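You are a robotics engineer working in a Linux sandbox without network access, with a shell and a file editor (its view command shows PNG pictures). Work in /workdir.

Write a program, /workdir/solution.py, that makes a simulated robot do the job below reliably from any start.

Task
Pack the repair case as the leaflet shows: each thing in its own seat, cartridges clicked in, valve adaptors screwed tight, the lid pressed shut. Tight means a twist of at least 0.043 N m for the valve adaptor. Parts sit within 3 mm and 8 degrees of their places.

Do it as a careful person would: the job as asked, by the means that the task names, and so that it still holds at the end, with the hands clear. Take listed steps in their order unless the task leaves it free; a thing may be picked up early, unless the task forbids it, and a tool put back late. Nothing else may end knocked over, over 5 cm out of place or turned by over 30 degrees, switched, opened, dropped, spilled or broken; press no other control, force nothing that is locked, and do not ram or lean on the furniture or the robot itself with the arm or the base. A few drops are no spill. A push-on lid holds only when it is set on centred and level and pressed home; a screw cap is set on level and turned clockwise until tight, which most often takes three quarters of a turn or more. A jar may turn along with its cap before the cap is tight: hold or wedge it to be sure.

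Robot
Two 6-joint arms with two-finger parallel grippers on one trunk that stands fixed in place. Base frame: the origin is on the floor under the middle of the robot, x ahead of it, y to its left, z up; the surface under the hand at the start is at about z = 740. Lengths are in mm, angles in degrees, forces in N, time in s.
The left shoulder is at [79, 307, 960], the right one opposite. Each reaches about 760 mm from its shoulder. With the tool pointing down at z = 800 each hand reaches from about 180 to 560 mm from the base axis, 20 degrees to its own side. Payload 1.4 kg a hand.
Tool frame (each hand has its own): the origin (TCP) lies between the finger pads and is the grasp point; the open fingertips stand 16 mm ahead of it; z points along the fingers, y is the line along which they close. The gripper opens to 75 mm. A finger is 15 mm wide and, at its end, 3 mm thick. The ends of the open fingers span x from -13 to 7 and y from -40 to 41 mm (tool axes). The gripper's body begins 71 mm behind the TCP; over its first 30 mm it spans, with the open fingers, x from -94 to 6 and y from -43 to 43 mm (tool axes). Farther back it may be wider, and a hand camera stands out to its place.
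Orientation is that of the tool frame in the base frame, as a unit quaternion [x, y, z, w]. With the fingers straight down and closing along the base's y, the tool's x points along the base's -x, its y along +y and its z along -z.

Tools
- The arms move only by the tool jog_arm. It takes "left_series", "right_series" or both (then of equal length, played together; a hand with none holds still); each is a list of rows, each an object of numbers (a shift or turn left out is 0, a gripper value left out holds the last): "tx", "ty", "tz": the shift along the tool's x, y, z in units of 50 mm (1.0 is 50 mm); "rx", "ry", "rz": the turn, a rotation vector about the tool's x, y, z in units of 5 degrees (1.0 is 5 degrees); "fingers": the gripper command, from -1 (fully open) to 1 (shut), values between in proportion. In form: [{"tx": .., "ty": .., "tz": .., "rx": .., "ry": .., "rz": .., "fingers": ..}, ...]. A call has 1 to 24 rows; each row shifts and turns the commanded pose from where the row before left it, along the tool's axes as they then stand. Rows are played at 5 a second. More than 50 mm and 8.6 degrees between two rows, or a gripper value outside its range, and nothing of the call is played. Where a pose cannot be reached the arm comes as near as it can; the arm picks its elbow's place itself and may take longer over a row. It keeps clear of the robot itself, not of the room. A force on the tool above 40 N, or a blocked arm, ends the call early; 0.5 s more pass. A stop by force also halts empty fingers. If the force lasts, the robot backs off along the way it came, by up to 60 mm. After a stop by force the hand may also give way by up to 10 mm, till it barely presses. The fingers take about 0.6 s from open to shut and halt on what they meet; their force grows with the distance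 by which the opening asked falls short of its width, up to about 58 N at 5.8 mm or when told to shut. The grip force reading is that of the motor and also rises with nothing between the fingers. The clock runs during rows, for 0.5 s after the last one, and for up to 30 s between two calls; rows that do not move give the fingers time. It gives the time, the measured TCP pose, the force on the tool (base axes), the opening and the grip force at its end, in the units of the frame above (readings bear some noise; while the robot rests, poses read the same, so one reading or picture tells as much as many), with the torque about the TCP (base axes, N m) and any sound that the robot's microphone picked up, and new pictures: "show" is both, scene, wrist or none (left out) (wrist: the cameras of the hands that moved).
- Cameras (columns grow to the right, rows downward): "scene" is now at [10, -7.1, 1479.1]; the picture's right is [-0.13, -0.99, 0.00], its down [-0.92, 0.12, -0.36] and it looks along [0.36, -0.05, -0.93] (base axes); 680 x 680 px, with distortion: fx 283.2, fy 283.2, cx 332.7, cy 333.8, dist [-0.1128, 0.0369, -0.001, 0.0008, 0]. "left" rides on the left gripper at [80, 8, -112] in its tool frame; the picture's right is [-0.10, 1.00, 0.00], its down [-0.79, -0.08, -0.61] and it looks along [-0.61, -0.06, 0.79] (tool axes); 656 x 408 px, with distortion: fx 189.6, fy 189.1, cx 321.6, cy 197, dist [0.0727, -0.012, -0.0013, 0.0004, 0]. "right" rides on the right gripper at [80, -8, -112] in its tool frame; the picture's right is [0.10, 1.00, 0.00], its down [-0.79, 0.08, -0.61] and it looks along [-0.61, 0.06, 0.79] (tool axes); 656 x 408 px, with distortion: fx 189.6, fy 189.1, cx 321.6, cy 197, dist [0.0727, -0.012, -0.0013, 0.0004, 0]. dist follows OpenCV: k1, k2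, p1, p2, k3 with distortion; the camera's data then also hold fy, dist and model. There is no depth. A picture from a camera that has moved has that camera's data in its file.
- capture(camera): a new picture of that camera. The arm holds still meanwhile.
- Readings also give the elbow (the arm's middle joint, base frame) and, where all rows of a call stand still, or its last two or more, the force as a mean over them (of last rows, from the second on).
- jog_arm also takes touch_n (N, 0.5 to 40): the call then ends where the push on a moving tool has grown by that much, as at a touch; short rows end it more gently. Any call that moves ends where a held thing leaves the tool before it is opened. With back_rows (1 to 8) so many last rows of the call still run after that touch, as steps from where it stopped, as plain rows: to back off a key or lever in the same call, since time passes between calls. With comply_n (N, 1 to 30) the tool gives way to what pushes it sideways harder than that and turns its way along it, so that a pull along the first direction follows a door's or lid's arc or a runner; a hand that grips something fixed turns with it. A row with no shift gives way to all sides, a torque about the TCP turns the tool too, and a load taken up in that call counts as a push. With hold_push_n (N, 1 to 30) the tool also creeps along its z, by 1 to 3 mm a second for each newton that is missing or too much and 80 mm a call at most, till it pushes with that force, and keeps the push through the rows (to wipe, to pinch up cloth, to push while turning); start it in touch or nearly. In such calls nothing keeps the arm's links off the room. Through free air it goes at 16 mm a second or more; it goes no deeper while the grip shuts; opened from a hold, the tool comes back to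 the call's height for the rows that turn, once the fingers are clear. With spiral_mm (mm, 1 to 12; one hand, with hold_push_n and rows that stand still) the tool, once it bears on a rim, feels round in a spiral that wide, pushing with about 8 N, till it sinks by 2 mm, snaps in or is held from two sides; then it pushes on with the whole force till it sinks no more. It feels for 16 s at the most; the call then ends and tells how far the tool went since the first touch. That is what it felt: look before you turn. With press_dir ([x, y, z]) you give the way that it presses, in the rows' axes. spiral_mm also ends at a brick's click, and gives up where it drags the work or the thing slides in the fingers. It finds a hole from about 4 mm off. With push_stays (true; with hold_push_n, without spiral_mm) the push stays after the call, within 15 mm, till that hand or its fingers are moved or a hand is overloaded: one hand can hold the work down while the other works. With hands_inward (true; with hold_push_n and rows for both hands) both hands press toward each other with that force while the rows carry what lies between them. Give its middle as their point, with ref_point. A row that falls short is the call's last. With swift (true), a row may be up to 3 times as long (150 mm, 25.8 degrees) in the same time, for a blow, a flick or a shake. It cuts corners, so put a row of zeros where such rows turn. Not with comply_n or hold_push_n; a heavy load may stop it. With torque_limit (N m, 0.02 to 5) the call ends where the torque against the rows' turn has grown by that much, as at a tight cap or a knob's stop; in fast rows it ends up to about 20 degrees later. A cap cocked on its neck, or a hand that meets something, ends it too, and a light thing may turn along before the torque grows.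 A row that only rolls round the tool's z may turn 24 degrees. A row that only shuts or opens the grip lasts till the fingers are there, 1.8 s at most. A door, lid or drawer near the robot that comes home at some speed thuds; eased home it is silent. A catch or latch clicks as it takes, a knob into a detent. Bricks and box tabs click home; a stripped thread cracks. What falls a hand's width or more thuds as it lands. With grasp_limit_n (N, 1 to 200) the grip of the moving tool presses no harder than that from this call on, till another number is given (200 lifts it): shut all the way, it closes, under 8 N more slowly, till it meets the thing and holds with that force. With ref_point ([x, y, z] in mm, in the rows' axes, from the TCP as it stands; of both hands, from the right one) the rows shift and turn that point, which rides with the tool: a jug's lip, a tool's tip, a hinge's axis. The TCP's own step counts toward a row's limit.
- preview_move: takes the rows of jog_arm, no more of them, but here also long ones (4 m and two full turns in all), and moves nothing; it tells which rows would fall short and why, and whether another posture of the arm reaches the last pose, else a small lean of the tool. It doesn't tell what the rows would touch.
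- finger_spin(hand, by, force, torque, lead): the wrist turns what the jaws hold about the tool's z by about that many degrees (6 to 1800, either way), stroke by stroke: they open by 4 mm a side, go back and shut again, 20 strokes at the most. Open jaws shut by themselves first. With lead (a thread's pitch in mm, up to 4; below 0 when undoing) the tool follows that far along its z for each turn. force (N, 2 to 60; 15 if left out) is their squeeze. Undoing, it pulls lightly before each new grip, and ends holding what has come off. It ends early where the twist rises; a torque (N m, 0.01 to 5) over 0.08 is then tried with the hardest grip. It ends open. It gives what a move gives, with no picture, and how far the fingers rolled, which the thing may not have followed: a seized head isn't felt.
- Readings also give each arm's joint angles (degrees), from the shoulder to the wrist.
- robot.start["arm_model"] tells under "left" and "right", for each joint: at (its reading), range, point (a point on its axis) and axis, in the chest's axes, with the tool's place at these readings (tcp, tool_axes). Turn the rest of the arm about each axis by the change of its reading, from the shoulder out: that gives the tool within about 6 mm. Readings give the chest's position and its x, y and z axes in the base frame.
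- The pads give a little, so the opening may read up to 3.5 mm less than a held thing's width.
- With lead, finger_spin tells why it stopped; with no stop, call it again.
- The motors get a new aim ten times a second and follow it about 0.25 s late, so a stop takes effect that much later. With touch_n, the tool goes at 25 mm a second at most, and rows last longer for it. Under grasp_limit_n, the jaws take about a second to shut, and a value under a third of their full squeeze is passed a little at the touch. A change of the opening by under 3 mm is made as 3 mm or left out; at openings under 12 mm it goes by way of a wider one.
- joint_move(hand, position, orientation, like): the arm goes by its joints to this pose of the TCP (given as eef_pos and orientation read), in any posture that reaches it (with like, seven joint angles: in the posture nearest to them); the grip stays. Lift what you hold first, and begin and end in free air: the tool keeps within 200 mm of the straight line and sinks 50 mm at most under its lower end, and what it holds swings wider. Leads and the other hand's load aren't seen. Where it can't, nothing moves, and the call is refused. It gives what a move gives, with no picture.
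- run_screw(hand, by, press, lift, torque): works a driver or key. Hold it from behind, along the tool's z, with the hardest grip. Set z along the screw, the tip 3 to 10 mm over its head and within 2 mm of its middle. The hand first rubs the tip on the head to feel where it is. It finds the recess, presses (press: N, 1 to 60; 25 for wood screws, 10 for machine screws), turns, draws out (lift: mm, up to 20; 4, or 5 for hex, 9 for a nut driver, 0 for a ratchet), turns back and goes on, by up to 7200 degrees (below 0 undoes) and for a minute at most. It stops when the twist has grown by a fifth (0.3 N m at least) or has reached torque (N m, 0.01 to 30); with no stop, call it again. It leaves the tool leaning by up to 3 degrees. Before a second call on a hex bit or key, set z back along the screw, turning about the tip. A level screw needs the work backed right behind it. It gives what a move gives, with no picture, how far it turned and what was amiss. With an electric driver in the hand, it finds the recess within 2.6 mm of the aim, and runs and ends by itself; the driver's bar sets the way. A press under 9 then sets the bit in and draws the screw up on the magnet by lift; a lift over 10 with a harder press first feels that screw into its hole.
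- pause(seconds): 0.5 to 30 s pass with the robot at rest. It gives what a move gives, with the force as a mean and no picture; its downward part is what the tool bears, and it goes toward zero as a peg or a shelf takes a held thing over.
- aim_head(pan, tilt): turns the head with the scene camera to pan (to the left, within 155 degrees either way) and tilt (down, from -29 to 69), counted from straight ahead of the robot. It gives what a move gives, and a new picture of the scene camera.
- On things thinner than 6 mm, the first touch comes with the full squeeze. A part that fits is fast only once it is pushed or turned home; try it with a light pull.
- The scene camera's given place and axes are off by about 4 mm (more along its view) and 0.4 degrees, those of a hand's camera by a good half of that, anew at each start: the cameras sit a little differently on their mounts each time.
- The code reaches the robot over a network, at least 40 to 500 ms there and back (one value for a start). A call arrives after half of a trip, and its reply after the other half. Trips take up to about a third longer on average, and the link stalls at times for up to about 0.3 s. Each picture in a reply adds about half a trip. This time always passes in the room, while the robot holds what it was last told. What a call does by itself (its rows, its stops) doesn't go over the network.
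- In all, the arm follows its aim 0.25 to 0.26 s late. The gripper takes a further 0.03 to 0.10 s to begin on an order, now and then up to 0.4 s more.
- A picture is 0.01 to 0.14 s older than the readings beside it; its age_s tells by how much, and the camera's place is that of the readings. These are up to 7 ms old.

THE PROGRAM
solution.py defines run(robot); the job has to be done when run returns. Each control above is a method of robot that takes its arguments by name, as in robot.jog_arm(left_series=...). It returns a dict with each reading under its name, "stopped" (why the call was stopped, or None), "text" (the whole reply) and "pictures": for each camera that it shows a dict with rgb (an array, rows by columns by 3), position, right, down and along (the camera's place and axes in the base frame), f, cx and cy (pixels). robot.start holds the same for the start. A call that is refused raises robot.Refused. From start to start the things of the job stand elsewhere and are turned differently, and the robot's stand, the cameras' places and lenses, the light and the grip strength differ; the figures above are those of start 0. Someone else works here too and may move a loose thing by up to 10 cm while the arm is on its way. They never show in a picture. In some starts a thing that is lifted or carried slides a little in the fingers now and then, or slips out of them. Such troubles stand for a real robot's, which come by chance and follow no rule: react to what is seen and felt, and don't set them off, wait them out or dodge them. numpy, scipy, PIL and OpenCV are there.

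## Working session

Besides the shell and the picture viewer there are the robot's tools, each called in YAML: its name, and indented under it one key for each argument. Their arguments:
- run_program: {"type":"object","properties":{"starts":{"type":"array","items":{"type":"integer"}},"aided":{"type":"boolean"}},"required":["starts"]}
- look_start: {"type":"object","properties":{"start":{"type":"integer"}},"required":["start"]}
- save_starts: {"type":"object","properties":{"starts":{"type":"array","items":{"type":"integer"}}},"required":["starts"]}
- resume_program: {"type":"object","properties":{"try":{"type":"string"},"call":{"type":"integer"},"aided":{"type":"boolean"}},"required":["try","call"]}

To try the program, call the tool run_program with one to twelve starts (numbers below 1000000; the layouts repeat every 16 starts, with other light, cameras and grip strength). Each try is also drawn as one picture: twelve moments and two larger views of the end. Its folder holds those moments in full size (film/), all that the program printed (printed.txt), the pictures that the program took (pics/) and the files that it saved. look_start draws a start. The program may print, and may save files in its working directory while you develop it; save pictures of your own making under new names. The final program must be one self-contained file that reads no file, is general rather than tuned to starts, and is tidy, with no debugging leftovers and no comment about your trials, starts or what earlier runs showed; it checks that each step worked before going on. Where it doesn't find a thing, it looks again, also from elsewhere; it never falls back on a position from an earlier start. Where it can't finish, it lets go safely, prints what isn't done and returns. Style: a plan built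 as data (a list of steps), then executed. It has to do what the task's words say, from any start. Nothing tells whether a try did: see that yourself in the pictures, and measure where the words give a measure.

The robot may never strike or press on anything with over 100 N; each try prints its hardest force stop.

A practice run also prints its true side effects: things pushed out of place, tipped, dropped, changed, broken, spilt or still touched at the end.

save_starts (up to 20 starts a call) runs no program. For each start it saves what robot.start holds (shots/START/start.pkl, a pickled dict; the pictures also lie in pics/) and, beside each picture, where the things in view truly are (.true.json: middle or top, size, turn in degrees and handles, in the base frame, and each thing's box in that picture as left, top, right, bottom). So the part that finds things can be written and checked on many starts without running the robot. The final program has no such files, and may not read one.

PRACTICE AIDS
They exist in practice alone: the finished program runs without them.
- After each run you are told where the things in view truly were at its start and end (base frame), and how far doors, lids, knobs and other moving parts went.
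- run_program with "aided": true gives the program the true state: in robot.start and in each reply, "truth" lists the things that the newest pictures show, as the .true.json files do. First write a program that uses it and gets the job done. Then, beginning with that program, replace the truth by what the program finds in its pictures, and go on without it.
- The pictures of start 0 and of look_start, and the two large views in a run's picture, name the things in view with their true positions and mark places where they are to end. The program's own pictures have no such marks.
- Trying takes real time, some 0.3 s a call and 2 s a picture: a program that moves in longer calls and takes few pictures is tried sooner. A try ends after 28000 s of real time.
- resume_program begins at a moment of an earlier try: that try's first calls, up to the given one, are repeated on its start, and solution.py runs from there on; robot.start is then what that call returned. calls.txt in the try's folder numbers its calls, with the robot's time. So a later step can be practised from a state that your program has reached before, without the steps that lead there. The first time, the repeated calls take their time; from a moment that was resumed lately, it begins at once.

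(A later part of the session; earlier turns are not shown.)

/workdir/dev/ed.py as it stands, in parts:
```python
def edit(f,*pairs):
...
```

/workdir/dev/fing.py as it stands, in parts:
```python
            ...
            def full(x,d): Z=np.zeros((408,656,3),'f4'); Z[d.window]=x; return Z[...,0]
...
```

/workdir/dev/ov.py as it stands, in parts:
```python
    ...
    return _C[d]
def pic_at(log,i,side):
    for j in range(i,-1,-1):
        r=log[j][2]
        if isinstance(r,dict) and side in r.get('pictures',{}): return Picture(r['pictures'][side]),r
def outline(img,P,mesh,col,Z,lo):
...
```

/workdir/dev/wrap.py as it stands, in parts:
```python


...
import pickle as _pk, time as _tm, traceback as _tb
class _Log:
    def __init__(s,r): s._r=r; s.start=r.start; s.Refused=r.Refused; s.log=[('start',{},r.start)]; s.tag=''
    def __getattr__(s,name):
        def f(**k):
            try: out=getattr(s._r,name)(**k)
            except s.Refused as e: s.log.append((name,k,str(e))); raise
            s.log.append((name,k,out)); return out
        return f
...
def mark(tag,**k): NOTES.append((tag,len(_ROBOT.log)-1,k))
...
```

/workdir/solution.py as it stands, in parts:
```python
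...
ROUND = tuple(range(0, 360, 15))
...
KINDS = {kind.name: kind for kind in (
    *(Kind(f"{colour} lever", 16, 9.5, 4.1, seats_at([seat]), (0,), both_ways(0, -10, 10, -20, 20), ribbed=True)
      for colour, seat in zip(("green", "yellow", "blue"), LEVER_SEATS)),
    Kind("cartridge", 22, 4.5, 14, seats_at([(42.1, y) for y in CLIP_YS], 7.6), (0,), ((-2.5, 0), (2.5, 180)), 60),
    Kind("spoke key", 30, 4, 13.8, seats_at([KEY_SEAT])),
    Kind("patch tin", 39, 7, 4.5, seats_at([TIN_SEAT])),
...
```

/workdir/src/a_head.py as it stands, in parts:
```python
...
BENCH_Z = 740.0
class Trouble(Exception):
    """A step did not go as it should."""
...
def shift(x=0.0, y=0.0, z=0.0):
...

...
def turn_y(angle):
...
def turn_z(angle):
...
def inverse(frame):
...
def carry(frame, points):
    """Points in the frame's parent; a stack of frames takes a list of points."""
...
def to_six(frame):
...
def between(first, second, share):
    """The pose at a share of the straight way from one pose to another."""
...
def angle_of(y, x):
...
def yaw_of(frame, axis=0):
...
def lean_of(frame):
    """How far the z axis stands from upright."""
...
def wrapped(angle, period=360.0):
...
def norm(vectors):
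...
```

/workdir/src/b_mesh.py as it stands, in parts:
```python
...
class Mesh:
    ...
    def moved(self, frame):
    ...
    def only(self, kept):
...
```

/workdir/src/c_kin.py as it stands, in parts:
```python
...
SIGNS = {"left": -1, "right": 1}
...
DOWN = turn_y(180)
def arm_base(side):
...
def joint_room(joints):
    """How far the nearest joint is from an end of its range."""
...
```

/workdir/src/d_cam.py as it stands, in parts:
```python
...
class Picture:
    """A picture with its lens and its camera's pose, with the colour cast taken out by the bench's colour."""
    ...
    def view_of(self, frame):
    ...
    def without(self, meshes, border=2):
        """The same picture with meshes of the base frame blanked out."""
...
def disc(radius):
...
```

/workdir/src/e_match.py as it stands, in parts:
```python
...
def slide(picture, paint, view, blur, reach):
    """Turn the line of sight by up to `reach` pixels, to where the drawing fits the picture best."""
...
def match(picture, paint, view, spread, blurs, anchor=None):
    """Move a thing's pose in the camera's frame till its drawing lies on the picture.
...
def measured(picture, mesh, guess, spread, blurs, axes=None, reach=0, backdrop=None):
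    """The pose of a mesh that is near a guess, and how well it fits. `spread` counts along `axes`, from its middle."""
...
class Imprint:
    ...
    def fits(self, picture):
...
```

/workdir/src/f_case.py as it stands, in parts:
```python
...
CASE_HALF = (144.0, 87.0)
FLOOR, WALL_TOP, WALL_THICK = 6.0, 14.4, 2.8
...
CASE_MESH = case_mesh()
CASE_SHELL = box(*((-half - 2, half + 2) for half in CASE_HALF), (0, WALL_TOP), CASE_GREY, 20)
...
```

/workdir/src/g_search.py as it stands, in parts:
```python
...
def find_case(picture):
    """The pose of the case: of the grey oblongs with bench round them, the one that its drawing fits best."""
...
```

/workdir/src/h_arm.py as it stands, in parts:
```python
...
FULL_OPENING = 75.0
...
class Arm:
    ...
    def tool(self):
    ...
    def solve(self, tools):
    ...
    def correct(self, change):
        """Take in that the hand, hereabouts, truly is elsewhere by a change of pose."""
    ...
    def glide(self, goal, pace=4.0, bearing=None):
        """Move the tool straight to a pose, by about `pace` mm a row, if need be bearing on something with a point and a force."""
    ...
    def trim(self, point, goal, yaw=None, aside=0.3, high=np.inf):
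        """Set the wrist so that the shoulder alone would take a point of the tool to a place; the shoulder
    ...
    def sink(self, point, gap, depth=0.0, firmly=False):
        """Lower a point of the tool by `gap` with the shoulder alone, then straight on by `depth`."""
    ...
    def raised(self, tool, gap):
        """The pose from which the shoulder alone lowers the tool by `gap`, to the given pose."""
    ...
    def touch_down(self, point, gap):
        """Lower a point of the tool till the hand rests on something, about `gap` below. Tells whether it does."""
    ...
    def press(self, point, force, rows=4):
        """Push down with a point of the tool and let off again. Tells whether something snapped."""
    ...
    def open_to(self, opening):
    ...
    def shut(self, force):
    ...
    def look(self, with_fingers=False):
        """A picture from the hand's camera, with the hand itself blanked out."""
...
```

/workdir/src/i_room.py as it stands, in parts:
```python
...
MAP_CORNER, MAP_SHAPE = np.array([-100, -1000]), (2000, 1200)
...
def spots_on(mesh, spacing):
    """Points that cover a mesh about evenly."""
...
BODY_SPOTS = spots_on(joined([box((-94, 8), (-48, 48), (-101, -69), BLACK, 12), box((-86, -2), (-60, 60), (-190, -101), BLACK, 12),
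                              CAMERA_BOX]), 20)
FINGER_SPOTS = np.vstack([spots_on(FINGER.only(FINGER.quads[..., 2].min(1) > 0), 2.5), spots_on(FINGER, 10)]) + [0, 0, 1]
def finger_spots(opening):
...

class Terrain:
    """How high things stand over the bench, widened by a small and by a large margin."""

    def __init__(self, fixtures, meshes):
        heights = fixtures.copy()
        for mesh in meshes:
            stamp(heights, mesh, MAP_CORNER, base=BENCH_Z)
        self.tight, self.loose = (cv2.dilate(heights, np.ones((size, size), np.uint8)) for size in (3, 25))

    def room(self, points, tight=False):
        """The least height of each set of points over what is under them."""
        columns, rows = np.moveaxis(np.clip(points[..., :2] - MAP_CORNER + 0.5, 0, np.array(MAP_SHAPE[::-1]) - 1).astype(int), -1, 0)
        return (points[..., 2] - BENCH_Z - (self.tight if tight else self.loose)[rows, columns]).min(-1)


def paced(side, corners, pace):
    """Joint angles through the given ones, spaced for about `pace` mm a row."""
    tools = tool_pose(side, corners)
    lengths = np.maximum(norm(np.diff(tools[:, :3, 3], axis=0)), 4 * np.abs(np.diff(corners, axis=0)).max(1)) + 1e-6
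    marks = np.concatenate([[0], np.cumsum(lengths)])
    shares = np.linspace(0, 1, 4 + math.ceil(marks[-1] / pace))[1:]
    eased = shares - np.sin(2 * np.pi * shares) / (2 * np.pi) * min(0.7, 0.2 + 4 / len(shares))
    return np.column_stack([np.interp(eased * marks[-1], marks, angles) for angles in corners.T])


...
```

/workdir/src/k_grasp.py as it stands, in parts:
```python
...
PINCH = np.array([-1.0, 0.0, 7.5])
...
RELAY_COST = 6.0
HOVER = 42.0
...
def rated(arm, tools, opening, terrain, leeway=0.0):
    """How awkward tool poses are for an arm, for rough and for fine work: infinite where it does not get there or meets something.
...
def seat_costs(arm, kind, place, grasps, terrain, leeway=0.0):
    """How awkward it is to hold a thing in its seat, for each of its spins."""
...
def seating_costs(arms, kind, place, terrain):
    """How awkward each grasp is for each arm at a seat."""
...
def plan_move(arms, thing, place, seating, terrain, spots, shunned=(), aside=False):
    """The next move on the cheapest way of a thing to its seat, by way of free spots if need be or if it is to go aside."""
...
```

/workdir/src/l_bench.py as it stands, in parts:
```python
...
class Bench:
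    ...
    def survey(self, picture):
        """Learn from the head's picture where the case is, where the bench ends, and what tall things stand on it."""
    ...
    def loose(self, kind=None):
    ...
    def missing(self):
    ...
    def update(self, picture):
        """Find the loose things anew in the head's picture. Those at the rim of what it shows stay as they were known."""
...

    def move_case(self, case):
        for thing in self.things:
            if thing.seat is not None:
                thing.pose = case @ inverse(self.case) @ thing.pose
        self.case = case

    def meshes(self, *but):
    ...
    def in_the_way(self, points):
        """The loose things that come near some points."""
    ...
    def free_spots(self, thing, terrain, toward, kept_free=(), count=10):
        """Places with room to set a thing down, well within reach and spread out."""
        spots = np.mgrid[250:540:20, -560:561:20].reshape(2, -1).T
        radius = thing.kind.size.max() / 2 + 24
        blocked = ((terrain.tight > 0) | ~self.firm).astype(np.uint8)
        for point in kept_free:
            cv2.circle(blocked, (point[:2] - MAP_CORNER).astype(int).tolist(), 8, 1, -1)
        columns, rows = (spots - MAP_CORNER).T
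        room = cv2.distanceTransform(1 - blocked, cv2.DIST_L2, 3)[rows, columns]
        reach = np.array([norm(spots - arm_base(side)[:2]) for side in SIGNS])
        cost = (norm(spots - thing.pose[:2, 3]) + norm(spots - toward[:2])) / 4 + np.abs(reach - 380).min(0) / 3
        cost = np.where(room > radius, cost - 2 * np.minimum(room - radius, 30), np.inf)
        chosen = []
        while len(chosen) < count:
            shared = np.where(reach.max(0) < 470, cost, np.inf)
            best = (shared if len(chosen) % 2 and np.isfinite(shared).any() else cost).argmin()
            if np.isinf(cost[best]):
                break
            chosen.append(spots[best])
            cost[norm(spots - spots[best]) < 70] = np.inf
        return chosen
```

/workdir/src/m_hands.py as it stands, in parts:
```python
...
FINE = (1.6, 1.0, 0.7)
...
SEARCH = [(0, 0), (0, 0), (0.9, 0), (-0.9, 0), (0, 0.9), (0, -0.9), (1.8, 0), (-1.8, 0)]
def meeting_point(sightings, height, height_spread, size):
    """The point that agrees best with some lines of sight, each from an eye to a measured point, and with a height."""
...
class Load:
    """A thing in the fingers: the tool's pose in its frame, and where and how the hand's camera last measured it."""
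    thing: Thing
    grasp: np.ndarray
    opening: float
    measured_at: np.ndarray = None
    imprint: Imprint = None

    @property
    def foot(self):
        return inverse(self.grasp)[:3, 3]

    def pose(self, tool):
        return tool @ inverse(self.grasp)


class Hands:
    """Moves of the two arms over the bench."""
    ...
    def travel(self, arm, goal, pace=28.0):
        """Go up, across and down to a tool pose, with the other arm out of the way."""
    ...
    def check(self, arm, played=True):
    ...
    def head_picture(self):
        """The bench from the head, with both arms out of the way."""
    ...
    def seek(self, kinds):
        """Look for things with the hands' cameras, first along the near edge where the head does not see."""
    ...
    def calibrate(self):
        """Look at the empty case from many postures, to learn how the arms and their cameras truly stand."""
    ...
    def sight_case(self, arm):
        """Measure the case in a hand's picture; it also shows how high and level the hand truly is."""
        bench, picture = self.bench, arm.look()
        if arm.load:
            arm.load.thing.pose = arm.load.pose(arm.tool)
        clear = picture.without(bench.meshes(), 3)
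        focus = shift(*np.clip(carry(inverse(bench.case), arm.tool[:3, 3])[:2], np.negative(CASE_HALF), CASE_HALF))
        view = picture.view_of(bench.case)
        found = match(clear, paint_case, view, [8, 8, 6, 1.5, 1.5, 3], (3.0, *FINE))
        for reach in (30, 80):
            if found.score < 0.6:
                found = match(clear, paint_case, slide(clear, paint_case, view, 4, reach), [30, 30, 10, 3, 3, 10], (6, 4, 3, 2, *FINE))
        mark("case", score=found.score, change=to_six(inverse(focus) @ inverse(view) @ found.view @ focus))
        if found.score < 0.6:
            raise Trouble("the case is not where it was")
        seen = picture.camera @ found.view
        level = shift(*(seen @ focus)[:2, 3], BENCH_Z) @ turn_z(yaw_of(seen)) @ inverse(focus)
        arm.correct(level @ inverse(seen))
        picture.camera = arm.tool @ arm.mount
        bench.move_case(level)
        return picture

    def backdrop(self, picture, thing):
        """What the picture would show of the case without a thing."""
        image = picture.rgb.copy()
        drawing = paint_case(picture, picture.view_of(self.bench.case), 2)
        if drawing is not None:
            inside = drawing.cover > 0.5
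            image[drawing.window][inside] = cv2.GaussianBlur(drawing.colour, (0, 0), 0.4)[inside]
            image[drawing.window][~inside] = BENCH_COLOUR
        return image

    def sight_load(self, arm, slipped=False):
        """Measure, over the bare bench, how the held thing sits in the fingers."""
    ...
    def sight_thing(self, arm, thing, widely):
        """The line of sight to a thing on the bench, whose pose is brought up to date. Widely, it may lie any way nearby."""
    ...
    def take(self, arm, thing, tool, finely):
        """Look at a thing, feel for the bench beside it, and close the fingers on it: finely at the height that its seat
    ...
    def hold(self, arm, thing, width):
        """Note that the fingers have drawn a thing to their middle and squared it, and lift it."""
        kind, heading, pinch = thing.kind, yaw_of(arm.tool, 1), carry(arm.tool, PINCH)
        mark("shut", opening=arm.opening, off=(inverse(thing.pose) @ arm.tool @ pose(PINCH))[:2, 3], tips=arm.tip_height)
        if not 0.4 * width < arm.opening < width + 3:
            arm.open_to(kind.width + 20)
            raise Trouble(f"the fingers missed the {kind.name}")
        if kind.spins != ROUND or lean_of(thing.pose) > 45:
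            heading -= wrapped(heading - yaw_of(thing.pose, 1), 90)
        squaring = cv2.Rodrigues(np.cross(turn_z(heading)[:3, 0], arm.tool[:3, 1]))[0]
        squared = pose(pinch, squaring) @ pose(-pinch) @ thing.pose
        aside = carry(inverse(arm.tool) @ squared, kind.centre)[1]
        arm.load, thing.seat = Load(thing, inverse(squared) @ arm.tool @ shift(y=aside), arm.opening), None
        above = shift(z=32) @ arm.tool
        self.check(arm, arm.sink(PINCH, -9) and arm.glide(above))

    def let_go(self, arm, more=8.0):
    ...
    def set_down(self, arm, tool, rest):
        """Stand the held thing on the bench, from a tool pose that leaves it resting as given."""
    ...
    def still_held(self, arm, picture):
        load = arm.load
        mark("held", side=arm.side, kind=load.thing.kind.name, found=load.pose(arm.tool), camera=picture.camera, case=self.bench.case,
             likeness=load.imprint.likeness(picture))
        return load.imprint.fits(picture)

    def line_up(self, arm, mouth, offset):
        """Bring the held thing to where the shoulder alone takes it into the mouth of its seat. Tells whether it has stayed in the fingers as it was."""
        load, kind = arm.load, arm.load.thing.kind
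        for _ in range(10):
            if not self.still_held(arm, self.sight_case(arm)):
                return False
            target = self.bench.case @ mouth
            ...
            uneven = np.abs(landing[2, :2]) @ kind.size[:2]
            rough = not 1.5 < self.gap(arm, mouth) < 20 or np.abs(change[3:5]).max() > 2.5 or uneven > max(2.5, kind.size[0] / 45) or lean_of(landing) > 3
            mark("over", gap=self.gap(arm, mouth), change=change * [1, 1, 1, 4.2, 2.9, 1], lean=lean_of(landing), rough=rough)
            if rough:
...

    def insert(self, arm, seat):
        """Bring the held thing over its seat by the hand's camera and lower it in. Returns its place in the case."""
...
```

```bash
cd /workdir; cat > src/k_reach.py <<'E'
# ---------------------------------------------------------------- bringing things within reach

CASE_SPOTS = spots_on(CASE_SHELL.only(CASE_SHELL.normals[:, 2] > 0.5), 16) - [0, 0, 8]
RIM_SPOTS = CASE_SPOTS[(np.abs(CASE_SPOTS[:, :2]) > np.subtract(CASE_HALF, 8)).any(1)]
SCREW_TIPS = 15.5


def reaches(points):
    """How far points are from each arm's base."""
    return np.array([norm(points[..., :2] - arm_base(side)[:2]) for side in SIGNS])


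def place_for_case(bench):
    """Where the case serves the arms best, counting what it takes to drag it there."""
    here = np.append(bench.case[:2, 3], yaw_of(bench.case))
    steps = np.vstack([np.zeros(3), np.mgrid[260:600:15, -360:361:15, -24:25:12].reshape(3, -1).T - here * [1, 1, 0]])
    x, y, yaw = np.moveaxis(here + np.linspace(0.2, 1, 5)[:, None, None] * steps, -1, 0)
    ways = shift(x, y, BENCH_Z) @ turn_z(yaw)
    sound = cv2.erode(np.uint8(bench.firm & (bench.fixtures == 0)), disc(6))
    cost = np.where(on_map(sound, carry(ways[-1], RIM_SPOTS)).all(1), 5 + norm(steps * [1, 1, 2.5]) / 50, np.inf)
    cost[(on_map(bench.fixtures, carry(ways, RIM_SPOTS[::3])) > 0).any((0, 2))] = np.inf
    for thing in bench.loose():
        inside = np.abs(carry(inverse(ways), spots_on(thing.bulk, 60))[..., :2]) < np.add(CASE_HALF, 20)
        cost += inside.all(3).any((0, 2)) * (40 if thing.kind is LID else 4.5)
    cost[0] = 0
    for kind in KINDS.values():
        for thing, seat in zip(bench.loose(kind), kind.seats[::-1]):
            places = carry(ways[-1], seat[None, :3, 3])[:, 0]
            easy = {ADAPTOR: 425, LID: 480}.get(kind, 450)
            seating = (np.maximum(reaches(places) - easy, 0) / 35) ** 2 + (np.maximum(245 - places[:, 0], 0) / 12) ** 2
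            cost += (seating + np.minimum((np.maximum(reaches(thing.centre) - 470, 0) / 60) ** 2, RELAY_COST)[:, None]).min(0)
    return ways[-1, cost.argmin()]


def wall_grasps():
    """Tool poses in the case's frame that pinch its wall."""
    x, y = np.subtract(CASE_HALF, WALL_THICK / 2)
    places = [shift(along, side * y) for side in (-1, 1) for along in range(-120, 121, 20)]
    places += [shift(side * x, along) @ turn_z(90) for side in (-1, 1) for along in range(-60, 61, 20)]
    tools = np.array([place @ turn_z(side) @ turn_y(tilt) @ DOWN @ pose(-PINCH)
                      for place in places for side in (0, 180) for tilt in range(-40, 41, 10)])
    return shift(z=FLOOR + 1.5 - carry(tools, FINGER_SPOTS)[..., 2].min(-1)) @ tools


def plan_drag(arms, bench, goal):
    """An arm, a grasp of the case's wall, and how far toward a goal they get the case."""
    grasps, terrain, bare = wall_grasps(), bench.terrain(), Terrain(bench.fixtures, [])
    for end in (between(bench.case, goal, share) for share in (1, 0.6, 0.3)):
        costs = np.array([rated(arm, bench.case @ grasps, 13, terrain)[0]
                          + sum(rated(arm, between(bench.case, end, share) @ grasps, 4, bare)[0] for share in (0.5, 1)) / 2
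                          for arm in arms])
        if np.isfinite(costs).any():
            which, grasp = np.unravel_index(costs.argmin(), costs.shape)
            return arms[which], grasps[grasp], end
    raise Trouble("no hand can take hold of the case")


@dataclass
class Pull:
    """A fingertip, the tool's pose with it on top of a thing, and the way that it then draws the thing."""
    cost: float
    arm: Arm
    tip: np.ndarray
    tool: np.ndarray
    way: np.ndarray

    def sweep(self, thing):
        """Points that the hand and the thing pass through."""
        points = np.vstack([carry(self.tool, BODY_SPOTS), carry(self.tool, finger_spots(FULL_OPENING)[::3]), spots_on(thing.bulk, 12)])
        return (points + np.linspace(0, 1, 8)[:, None, None] * self.way).reshape(-1, 3)


def plan_pull(arm, bench, thing):
    """The best way for an arm to draw a thing toward its easy reach with one fingertip, or None."""
    size, base = thing.kind.size, arm_base(arm.side)
    places = carry(thing.pose, np.unique(np.mgrid[-1:2, -1:2, :1].reshape(3, -1).T * 0.26 * size * (size > 60), axis=0) + thing.kind.middle)
    places[:, 2] = BENCH_Z + on_map(Terrain(0 * bench.fixtures, [thing.bulk]).tight, places)
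    outward = angle_of(*(thing.centre - base)[1::-1])
    heading, tilt, roll = np.array(list(itertools.product(outward + np.arange(-180, 180, 12), range(0, 77, 4), (-90, 90)))).T
    tips = np.column_stack([0 * roll, np.sign(roll) * (FULL_OPENING / 2 + 2.8), 0 * roll + 11])
    turns = turn_z(heading) @ turn_y(-tilt) @ DOWN @ turn_z(roll)
    tips[:, 1] *= -np.sign(turns[:, 2, 1] * tips[:, 1] + 1e-9)
    tools = pose(places)[:, None] @ turns @ pose(-tips)
    terrain = Terrain(bench.fixtures, [CASE_MESH.moved(bench.case)])
    cost = strain(arm, tools, terrain)
    pulls = []
    for direction, length in itertools.product(range(0, 360, 20), (50, 90, 130)):
        way = turn_z(direction)[:3, 0] * length
        end = thing.centre + way
        awkward = max(norm((end - base)[:2]) - 450, 0) / 12 + max(260 - end[0], 0) / 6
        spots = spots_on(thing.bulk, 12) + np.multiply.outer([0.5, 1], way)[:, None]
        if awkward < max(norm((thing.centre - base)[:2]) - 450, 0) / 12 + max(260 - thing.centre[0], 0) / 6 - 2 \
                and on_map(bench.firm, spots).all() and not on_map(terrain.tight, spots).any():
            lead = (places - thing.centre)[:, :2] @ way[:2] / length
            skew = (norm((places - thing.centre)[:, :2]) - lead) / 12
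            total = cost + skew[:, None] + awkward
            total[np.isfinite(total)] += strain(arm, pose(way) @ tools[np.isfinite(total)], terrain) / 2
            best = np.unravel_index(total.argmin(), total.shape)
            pull = Pull(total[best], arm, tips[best[1]], tools[best], way)
            pull.cost += 4.5 * sum(other is not thing for other in bench.in_the_way(pull.sweep(thing)))
            pulls.append(pull)
    return min((pull for pull in pulls if np.isfinite(pull.cost)), key=lambda pull: pull.cost, default=None)


def strain(arm, tools, terrain):
    """How awkward tool poses are with the fingers wide open, at any lean."""
    joints = arm.solve(tools)
    slack, cost = joint_room(joints), np.full(tools.shape[:-2], np.inf)
    fit = slack > 3
    body = terrain.room(carry(tools[fit], BODY_SPOTS))
    cost[fit] = np.where(body > 4, lean_of(tools[fit] @ DOWN) / 15 + 16 / slack[fit] + 25 / np.maximum(body, 4), np.inf)
    return cost


def stroke_steps(arm, tools, terrain):
    """For vertical tool poses all round, at growing headings, how many clockwise steps the arm can take from each."""
    fit = np.isfinite(rated(arm, tools, ADAPTOR.width + 9, terrain, 2.5)[0]) & (arm.solve(tools)[:, 2] > 40)
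    fit &= joint_room(arm.solve(tools)) > 5
    return np.cumprod([np.roll(fit, step) for step in range(len(tools))], axis=0).sum(0) - 1


E
cd dev; cat > tmp.py <<'E'
from ed import edit
edit('i_room.py',
 ('''class Terrain:''','''def on_map(image, points):
    """A map's values under points of the base frame."""
    columns, rows = np.moveaxis(np.clip(points[..., :2] - MAP_CORNER + 0.5, 0, np.array(MAP_SHAPE[::-1]) - 1).astype(int), -1, 0)
    return image[rows, columns]


class Terrain:'''),
 (('        columns, rows = np.moveaxis(np.clip(points[..., :2] - MAP_CORNER + 0.5, 0, np.array(MAP_SHAPE[::-1]) - 1).astype(int), -1, 0)\n        return (points','\n\ndef paced'),
  '''        return (points[..., 2] - BENCH_Z - on_map(self.tight if tight else self.loose, points)).min(-1)
'''))
edit('l_bench.py',
 ('''        columns, rows = (spots - MAP_CORNER).T
        room = cv2.distanceTransform(1 - blocked, cv2.DIST_L2, 3)[rows, columns]
        reach = np.array([norm(spots - arm_base(side)[:2]) for side in SIGNS])
''','''        room, reach = on_map(cv2.distanceTransform(1 - blocked, cv2.DIST_L2, 3), spots), reaches(spots)
'''))
edit('m_hands.py',
 ('''    opening: float
    measured_at''','''    opening: float
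    origin: np.ndarray
    measured_at'''),
 ('''A thing in the fingers: the tool's pose in its frame, and where''','''A thing in the fingers: the tool's pose in its frame, where it lay, and where'''),
 ('''shift(y=aside), arm.opening), None''','''shift(y=aside), arm.opening, thing.pose), None'''),
 ('''        found = match(clear, paint_case, view, [8, 8, 6, 1.5, 1.5, 3], (3.0, *FINE))
        for reach in (30, 80):
            if found.score < 0.6:
                found = match(clear, paint_case, slide(clear, paint_case, view, 4, reach), [30, 30, 10, 3, 3, 10], (6, 4, 3, 2, *FINE))
''','''        found = match(clear, paint_case, view, [8, 8, 6, 1.5, 1.5, 3], (3.0, *FINE))
        for reach in (30, 80):
            if found.score < 0.6:
                wide = match(clear, paint_case, slide(clear, paint_case, view, 4, reach), [30, 30, 10, 3, 3, 10], (6, 4, 3, 2, *FINE))
                found = wide if wide.score > found.score + 0.03 else found
'''),
 ('''        if found.score < 0.6:
            raise Trouble("the case''','''        if found.score < 0.45:
            raise Trouble("the case'''),
 ('''        return load.imprint.fits(picture)
''','''        return load.thing.kind is LID or load.imprint.fits(picture)
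'''),
 ('''rough = not 1.5 < self.gap(arm, mouth) < 20''','''rough = not 1.5 < self.gap(arm, mouth) < 20'''),
 (('    def insert(self, arm, seat):',None),'''    def mouth_for(self, arm, seat):
        """The held thing's pose in the case where it enters its seat, turned as suits the arm best."""
        load, kind, terrain = arm.load, arm.load.thing.kind, self.bench.terrain(arm.load.thing)
        place, spins = self.bench.case @ seat, turn_z(np.array(kind.spins))
        cost = seat_costs(arm, kind, place, load.grasp, terrain, leeway=2.5)
        if kind is ADAPTOR:
            cost -= np.minimum(stroke_steps(arm, place @ spins @ load.grasp, terrain), 10) / 2
        if np.isinf(cost).all():
            raise Trouble(f"the {kind.name} cannot get to its seat as it is held")
        return seat @ spins[cost.argmin()] @ shift(z=kind.rim)

    def insert(self, arm, seat, presses=()):
        """Bring the held thing over its seat by the hand's camera and lower it in, then press harder and harder till it snaps."""
        bench, load, kind = self.bench, arm.load, arm.load.thing.kind
        mouth = None
        for offset in SEARCH:
            if mouth is None:
                mouth = self.mouth_for(arm, seat)
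                if kind is LID:
                    self.travel(arm, shift(z=45) @ bench.case @ mouth @ load.grasp)
                    self.sight_case(arm)
                    self.check(arm, arm.glide(arm.raised(bench.case @ mouth @ load.grasp, 12)))
                else:
                    self.travel(arm, arm.raised(bench.case @ mouth @ load.grasp, 15))
            if self.line_up(arm, mouth, offset):
                entry = min(kind.rim, 4.5)
                self.check(arm, arm.sink(load.foot, self.gap(arm, mouth) + entry, kind.rim - entry + 1, firmly=True))
                picture = self.sight_case(arm)
                gap = self.gap(arm, mouth)
                mark("sunk", elbow=arm.joints[2], lean=lean_of(arm.tool @ DOWN), gap=gap, off=to_six(inverse(bench.case @ mouth) @ load.pose(arm.tool)))
                unmoved = self.still_held(arm, picture)
                if unmoved and gap < -0.6 * kind.rim and (not presses or any(arm.press(PINCH, force) for force in presses)):
                    load.thing.seat = mouth @ shift(z=-kind.rim)
                    return
                if unmoved and abs(gap) < 2.5:
                    ray = load.thing.centre - picture.camera[:3, 3]
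                    load.grasp = inverse(pose(-gap * ray / ray[2]) @ load.pose(arm.tool)) @ arm.tool
                arm.sink(load.foot, min(gap, 0) - 11)
                if unmoved:
                    continue
            self.travel(arm, load.measured_at)
            self.sight_load(arm, slipped=True)
            mouth = None
        raise Trouble(f"the {kind.name} does not go into its seat")

    def sight_packed(self, arm, thing):
        """How far a packed thing is from its seat, in a hand's picture, and how well it shows there."""
        picture = self.sight_case(arm).without(self.bench.meshes(thing), 0)
        found, score = measured(picture, thing.kind.mesh, thing.pose, [3, 3, 3, 0.05, 0.05, 0.01], FINE, backdrop=self.backdrop(picture))
        mark("packed", side=arm.side, kind=thing.kind.name, camera=picture.camera, tool=arm.tool, case=self.bench.case, found=found, score=score, off=(inverse(thing.pose) @ found)[:3, 3])
        return norm((found - thing.pose)[:3, 3]), score

    def close_on_case(self, arm, grasp, opening, force):
        """Close the fingers on something that is fast to the case, at a tool pose in the case's frame."""
        arm.open_to(opening)
        self.travel(arm, shift(z=28) @ self.bench.case @ grasp)
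        self.sight_case(arm)
        self.check(arm, arm.glide(arm.raised(self.bench.case @ grasp, 14)))
        self.sight_case(arm)
        goal = carry(self.bench.case @ grasp, PINCH)
        arm.trim(PINCH, goal, aside=0.8)
        self.check(arm, arm.sink(PINCH, carry(arm.tool, PINCH)[2] - goal[2]))
        arm.shut(force)
        mark("closed", opening=arm.opening, off=carry(arm.tool, PINCH) - goal)

    def draw_back(self, arm):
        """Open the fingers a little and lift them clear."""
        arm.open_to(arm.opening + 9)
        arm.glide(shift(z=HOVER) @ arm.tool, 3)

    def drag_case(self, arm, grasp, goal):
        """Pinch the case's wall and slide the case to a goal."""
        bench = self.bench
        self.close_on_case(arm, grasp, 15, 45)
        if not 0.3 < arm.opening < 6:
            raise Trouble("the fingers missed the case's wall")
        for legs in range(math.ceil(norm((goal - bench.case)[:3, 3]) / 80), 0, -1):
            bench.move_case(between(bench.case, goal, 1 / legs))
            self.check(arm, arm.glide(bench.case @ grasp, 6))
            self.sight_case(arm)
        self.draw_back(arm)

    def draw_in(self, pull, thing):
        """Set a fingertip on a thing and slide it along. Tells whether it was where it was thought."""
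        arm, before = pull.arm, thing.centre
        arm.open_to(FULL_OPENING)
        self.travel(arm, pose(-0.25 * (pull.tool[:3, 2] * [100, 100, 0] - [0, 0, 160])) @ pull.tool)
        sightings = [self.sight_thing(arm, thing, True)]
        if norm(thing.centre - before) > 35:
            return False
        for height in (16, 9):
            self.check(arm, arm.glide(arm.raised(pose(thing.centre - before) @ pull.tool, height)))
            sightings.append(self.sight_thing(arm, thing, False))
            centre = meeting_point(sightings, thing.centre[2], 6, thing.kind.span)
            rise = np.array([0, 0, thing.centre[2] - centre[2]])
            arm.correct(pose(rise))
            sightings = [(eye + rise, point + rise) for eye, point in sightings]
            thing.pose = pose(centre + rise - thing.centre) @ thing.pose
            mark("pin", rise=rise[2], joints=arm.joints)
        goal = carry(pose(thing.centre - before) @ pull.tool, pull.tip)
        arm.trim(pull.tip, goal, aside=1.5)
        arm.touch_down(pull.tip, carry(arm.tool, pull.tip)[2] - goal[2])
        mark("rest", off=carry(arm.tool, pull.tip) - goal, side=arm.side, kind=thing.kind.name, camera=arm.look().camera, found=thing.pose, score=1)
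        arm.glide(pose(pull.way) @ arm.tool, 4, (pull.tip, [0, 0, -5]))
        thing.pose = pose(pull.way) @ thing.pose
        mark("pulled", off=carry(arm.tool, pull.tip) - goal - pull.way, side=arm.side, kind=thing.kind.name, camera=arm.look().camera, found=thing.pose, score=1)
        arm.glide(shift(z=HOVER) @ arm.tool)
        return True

    def twist(self, arm, stud, steps):
        """Turn the held adaptor clockwise by so many steps. Tells whether the case turned along with it."""
        bench = self.bench
        for left in range(steps, 0, -2):
            axis, before, angle = pose(carry(bench.case, stud)), yaw_of(bench.case), -ROUND[1] * min(left, 2)
            turned = axis @ turn_z(angle) @ inverse(axis) @ arm.tool
            level = pose(turned[:3, 3]) @ turn_z(yaw_of(turned) - 180) @ DOWN
            self.check(arm, arm.glide(shift(z=-0.5) @ level, 10))
            told = arm.reply["text"]
            picture = self.sight_case(arm)
            mark("twist", by=angle, case_turn=wrapped(yaw_of(bench.case) - before), slid=norm(carry(bench.case, stud) - axis[:3, 3]), tips=arm.tip_height, opening=arm.opening, j6=arm.joints[5],
                 heard=[line for line in told.split("\\n") if "heard" in line], side=arm.side, kind=ADAPTOR.name, camera=picture.camera, found=bench.case @ pose(stud), score=1)
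            if wrapped(yaw_of(bench.case) - before) < -5:
                return True
        return False

    def screw_tight(self, thing, force=ADAPTOR.grip, strokes=12):
        """Turn an adaptor on its stud, stroke by stroke, till the case turns along with it."""
        stud, spins = thing.seat[:3, 3], turn_z(np.array(ROUND))
        for _ in range(strokes):
            terrain, holder = self.bench.terrain(thing), next((arm for arm in self.arms if arm.load), None)
            if holder:
                axis = pose(thing.centre)
                arm, holder.load = holder, None
                steps = stroke_steps(arm, axis @ spins @ inverse(axis) @ arm.tool, terrain)[0]
            else:
                grasps = shift(*stud[:2], SCREW_TIPS + 15) @ spins @ DOWN @ shift(-PINCH[0])
                runs = np.array([stroke_steps(arm, self.bench.case @ grasps, terrain) for arm in self.arms])
                which, start = np.unravel_index(runs.argmax(), runs.shape)
                arm, steps = self.arms[which], runs.max()
                if steps < 2:
                    raise Trouble("no hand has room to turn the valve adaptor")
                self.close_on_case(arm, grasps[start], ADAPTOR.width + 10, force)
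            if not 0.7 * ADAPTOR.width < arm.opening < ADAPTOR.width + 2:
                raise Trouble("the fingers missed the valve adaptor on its stud")
            tight = self.twist(arm, stud, steps)
            self.draw_back(arm)
            if tight:
                return arm
        raise Trouble("the valve adaptor does not get tight")


'''),
 ('def backdrop(self, picture, thing):\n        """What the picture would show of the case without a thing."""','def backdrop(self, picture):\n        """What the picture would show of the empty case."""'),
 ('''        thing.pose = arm.load.pose(arm.tool)
        arm.open_to(arm.opening + more)''','''        thing.pose = arm.load.pose(arm.tool) if thing.seat is None else self.bench.case @ thing.seat
        arm.open_to(arm.opening + more)'''),
)
E
python3 tmp.py; cd ..; cat > src/n_plan.py <<'E'
# ---------------------------------------------------------------- the job

ATTEMPTS = 6
PRESSES = (12, 20, 27, 33, 38)


class Packer:
    """The steps of the job, each of which may be begun again after a trouble."""

    def __init__(self, robot):
        self.hands = Hands(robot)
        self.bench, self.arms = self.hands.bench, self.hands.arms
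        self.shunned, self.last_grasp = [], None

    def look_round(self):
        picture = self.hands.head_picture()
        self.bench.survey(picture)
        self.bench.update(picture)
        self.hands.calibrate()
        self.hands.seek(self.bench.missing())

    def bring_case_near(self):
        bench, goal = self.bench, place_for_case(self.bench)
        way = np.vstack([carry(between(bench.case, goal, share), CASE_SPOTS * [1.05, 1.08, 1]) for share in np.linspace(0.2, 1, 5)])
        mark("goal", change=to_six(inverse(bench.case) @ goal)[[0, 1, 5]], place=goal[:2, 3])
        for _ in range(4):
            if norm(to_six(inverse(bench.case) @ goal) * [1, 1, 1, 1, 1, 2.5]) < 18:
                return
            self.clear(way, None, goal)
            self.hands.drag_case(*plan_drag(self.arms, bench, goal))
        raise Trouble("the case does not come near")

    def clear(self, points, spared, case):
        """Move the things aside that are in the way of some points."""
        for _ in range(12):
            things = [thing for thing in self.bench.in_the_way(points) if thing is not spared]
            if not things:
                return
            moves = [(self.plan(thing, case @ thing.kind.seats[0], kept_free=points), thing) for thing in things]
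            move, thing = min(moves, key=lambda each: each[0].cost if each[0] else np.inf)
            if move is None:
                self.draw_near(thing, spared)
            else:
                self.make(move, thing)
        raise Trouble("things stay in the way")

    def plan(self, thing, place, kept_free=(), terrain=None):
        """A thing's next move toward a place, or aside if some points are to be kept free."""
        bench = self.bench
        terrain = terrain or bench.terrain(thing)
        seating = seating_costs(self.arms, thing.kind, place, Terrain(bench.fixtures, []) if len(kept_free) else terrain)
        spots = bench.free_spots(thing, terrain, place[:3, 3], kept_free)
        return plan_move(self.arms, thing, place, seating, terrain, spots, self.shunned, aside=len(kept_free) > 0)

    def make(self, move, thing):
        """Make a move. Tells whether the thing is now held, ready for its seat."""
        mark("plan", kind=thing.kind.name, cost=move.cost, side=move.arm.side, direct=move.leave is None, tilt=lean_of(move.take @ DOWN))
        self.last_grasp = move.arm, move.take
        taken = self.hands.take(move.arm, thing, move.take, finely=move.leave is None)
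        if taken and move.leave is not None:
            self.hands.set_down(move.arm, move.leave, move.rest)
        return move.arm.load is not None

    def draw_near(self, thing, spared=None):
        """Slide a thing that no hand can take toward where one can."""
        pulls = [pull for pull in (plan_pull(arm, self.bench, thing) for arm in self.arms) if pull]
        if not pulls:
            raise Trouble(f"the {thing.kind.name} is out of reach")
        pull = min(pulls, key=lambda each: each.cost)
        mark("pull", kind=thing.kind.name, cost=pull.cost, side=pull.arm.side, tilt=lean_of(pull.tool @ DOWN), way=pull.way[:2], elbow=pull.arm.solve(pull.tool)[2])
        if spared is None:
            self.clear(pull.sweep(thing), thing, self.bench.case)
        if self.hands.draw_in(pull, thing):
            self.bench.update(self.hands.head_picture())

    def make_way(self, thing, place):
        """Deal with what keeps a thing from its seat: the case's place, its neighbours or its own place."""
        bench = self.bench
        bare = bench.terrain(*bench.loose())
        if np.isinf(seating_costs(self.arms, thing.kind, place, bare)).all():
            return self.bring_case_near()
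        move = self.plan(thing, place, terrain=bare)
        points = carry(move.take, np.vstack([BODY_SPOTS, finger_spots(thing.kind.width + 12)])) if move else ()
        if move and any(other is not thing for other in bench.in_the_way(points)):
            return self.clear(points, thing, bench.case)
        return self.draw_near(thing)

    def fetch(self, kind, seat):
        """Get a thing of a kind into a hand, held as its seat asks. Returns the arm."""
        bench = self.bench
        for _ in range(12):
            if not bench.loose(kind):
                raise Trouble(f"the {kind.name} does not show")
            moves = [(self.plan(thing, bench.case @ seat), thing) for thing in bench.loose(kind)]
            move, thing = min(moves, key=lambda each: each[0].cost if each[0] else 1000 + reaches(each[1].centre).min())
            if move is None:
                self.make_way(thing, bench.case @ seat)
            elif self.make(move, thing):
                return move.arm
        raise Trouble(f"the {kind.name} does not come to hand")

    def packed(self, kind, seat):
        return next((thing for thing in self.bench.things
                     if thing.kind is kind and thing.seat is not None and norm((thing.seat - seat)[:3, 3]) < 1), None)

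    def lay(self, name, number, presses=()):
        kind = KINDS[name]
        if not self.packed(kind, kind.seats[number]):
            arm = self.fetch(kind, kind.seats[number])
            self.hands.insert(arm, kind.seats[number], presses)
            self.hands.sight_packed(arm, self.hands.let_go(arm))

    def click_in(self, name, number):
        self.lay(name, number, PRESSES)

    def screw_on(self, name, number):
        kind, seat = KINDS[name], KINDS[name].seats[number]
        if not self.packed(kind, seat):
            self.hands.insert(self.fetch(kind, seat), seat)
        thing = self.packed(kind, seat)
        self.hands.sight_packed(self.hands.screw_tight(thing), thing)

    def stand_clear(self):
        self.hands.head_picture()

    def let_go_safely(self):
        """Put what a hand holds back where it lay, and open the hands."""
        for arm in self.arms:
            load = arm.load
            if load and load.thing.seat is None and arm.opening > 0.6 * load.opening:
                try:
                    self.hands.set_down(arm, load.origin @ load.grasp, load.origin)
                except Trouble as trouble:
                    print(f"While putting back the {load.thing.kind.name}: {trouble}")
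            arm.load = None
            if not arm.parked:
                self.hands.draw_back(arm)

    def recover(self, step):
        """Free the hands, and see anew where things are."""
        self.shunned += [self.last_grasp] * bool(self.last_grasp)
        self.let_go_safely()
        for arm in self.arms:
            arm.local_frames.clear()
        if step.action is not Packer.look_round:
            picture = self.hands.head_picture()
            self.bench.follow_case(picture)
            self.bench.update(picture)
            self.hands.seek([kind for kind in self.bench.missing()])

    def carry_out(self, step):
        """Do a step, beginning again after each trouble. Tells whether it got done."""
        self.shunned, self.last_grasp = [], None
        mark("begin", kind=step.text)
        for attempt in range(ATTEMPTS):
            try:
                if attempt:
                    self.recover(step)
                step.action(self, *step.arguments)
                return True
            except Trouble as trouble:
                mark("trouble", why=str(trouble))
                print(f"{step.text}: {trouble}")
        return False


@dataclass
class Step:
    text: str
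    action: object
    arguments: tuple = ()


def steps_for(verb, action, *names):
    """One step for each seat of the named kinds."""
    return [Step(f"{verb} {name}" + f" {number + 1}" * (len(KINDS[name].seats) > 1), action, (name, number))
            for name in names for number in range(len(KINDS[name].seats))]


PLAN = [
    Step("look round", Packer.look_round),
    Step("bring the case near", Packer.bring_case_near),
    *steps_for("lay in", Packer.lay, "green lever", "yellow lever", "blue lever"),
    *steps_for("click in", Packer.click_in, "cartridge"),
    *steps_for("lay in", Packer.lay, "spoke key", "patch tin", "rim tape", "brake pad"),
    *steps_for("screw on", Packer.screw_on, "valve adaptor"),
    *steps_for("stand in", Packer.lay, "lamp cell", "inflator head", "chalk", "glue pot"),
    *steps_for("press on", Packer.click_in, "lid"),
    Step("stand clear", Packer.stand_clear),
]


def run(robot):
    packer = Packer(robot)
    for number, step in enumerate(PLAN):
        if not packer.carry_out(step):
            packer.let_go_safely()
            print("Not done: " + ", ".join(left.text for left in PLAN[number:]))
            return
    print("The case is packed and shut.")
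E
cd dev; cat > tmp.py <<'E'
from ed import edit
edit('l_bench.py',
 ('''    def move_case(self, case):''','''    def follow_case(self, picture):
        """Find the case anew in the head's picture, unless it shows where it was."""
        clear = picture.without(self.meshes(*self.loose()), 1)
        found = match(clear, paint_case, picture.view_of(self.case), [8, 8, 0.1, 0.05, 0.05, 3], (2.5, 1.6, 1.0, 0.7))
        case = picture.camera @ found.view if found.score > 0.5 else find_case(picture)
        mark("follow", score=found.score, change=None if case is None else to_six(inverse(self.case) @ case))
        if case is not None:
            self.move_case(case)

    def move_case(self, case):'''))
edit('/workdir/dev/wrap.py',
 ("s.log.append((name,k,out)); return out","s.log.append((name,k,_small(out))); return out"),
 ("class _Log:","""def _small(r):
    if not r.get('pictures'): return r
    return {**r,'pictures':{n:{**d,'rgb':cv2.imencode('.jpg',np.ascontiguousarray(np.asarray(d['rgb'])[...,2::-1]),[cv2.IMWRITE_JPEG_QUALITY,90,cv2.IMWRITE_JPEG_SAMPLING_FACTOR,cv2.IMWRITE_JPEG_SAMPLING_FACTOR_444])[1].tobytes()} for n,d in r['pictures'].items()}}
class _Log:"""))
edit('/workdir/dev/ov.py',
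 ("return Picture(r['pictures'][side]),r","return Picture(unpack(r['pictures'][side])),r"),
 ("def pic_at(","def unpack(d): return {**d,'rgb':cv2.imdecode(np.frombuffer(d['rgb'],np.uint8),1)[...,::-1]} if isinstance(d['rgb'],bytes) else d\ndef pic_at("))
E
python3 tmp.py; cat heads.py; python3 s1.py 2>&1 | cut -c1-200
```

```text
from env import *
def heads():
    out=[]
    for s in range(16):
        L=pickle.load(open(f'/workdir/runs/{"010" if s<8 else "011"}_start{s}/log.pkl','rb')); r=[x[2] for x in L if x[0]=='aim_head'][0]; out.append((r['pictures']['scene'],r['truth']))
    return out
if __name__=='__main__':
    globals().update(load_src())
    ims=[]
    for d,T in heads():
        P=Picture(d); x,y=np.mgrid[1050:50:-4,900:-900:-4]; ims.append(sample(P.rgb,P.pixels(carry(inverse(P.camera),np.stack([x,y,0*x+740],-1)))))
    montage(ims,4,'../v/a.png')
    out=pickle.load(open('../runs/010_start7/out.pkl','rb')); seen={}
    for y,yaw,tilt,x,txt,q in out: seen.setdefault((y,yaw,tilt),[]).append((x,txt))
    for k,v in seen.items():
        bad=[(x,t) for x,t in v if 'every row' not in t]; good=[x for x,t in v if 'every row' in t]; print(k,round(min(good)) if good else None, max(bad)[1][:110].replace('\n',' ') if bad else '')
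0 18 16s  MISS []
1 18 18s  MISS []
2 18 17s WRONG lamp cell as spoke key d=232 0.93 MISS []
3 17 17s  MISS [('patch tin', array([207., 135.]))]
4 18 17s  MISS []
5 18 17s WRONG lamp cell as spoke key d=180 0.94 MISS []
6 17 17s  MISS [('lever', array([254., 373.]))]
7 14 18s WRONG valve adaptor as cartridge d=6 0.78 | WRONG lamp cell as cartridge d=252 0.79 MISS [('cartridge', array([ 190., -481.])), ('cartridge', array([ 209., -265.])), ('glue pot', array([177.,
8 18 17s  MISS []
9 18 15s  MISS []
10 16 19s  MISS [('brake pad', array([185., 284.])), ('rim tape', array([204., 382.]))]
11 18 18s  MISS []
12 18 18s ptor(393,-297 UP) 0.96 | lamp cell dy=0 lean=90 0.91 MISS []
13 18 17s  MISS []
14 18 16s  MISS []
15 18 15s  MISS []
```

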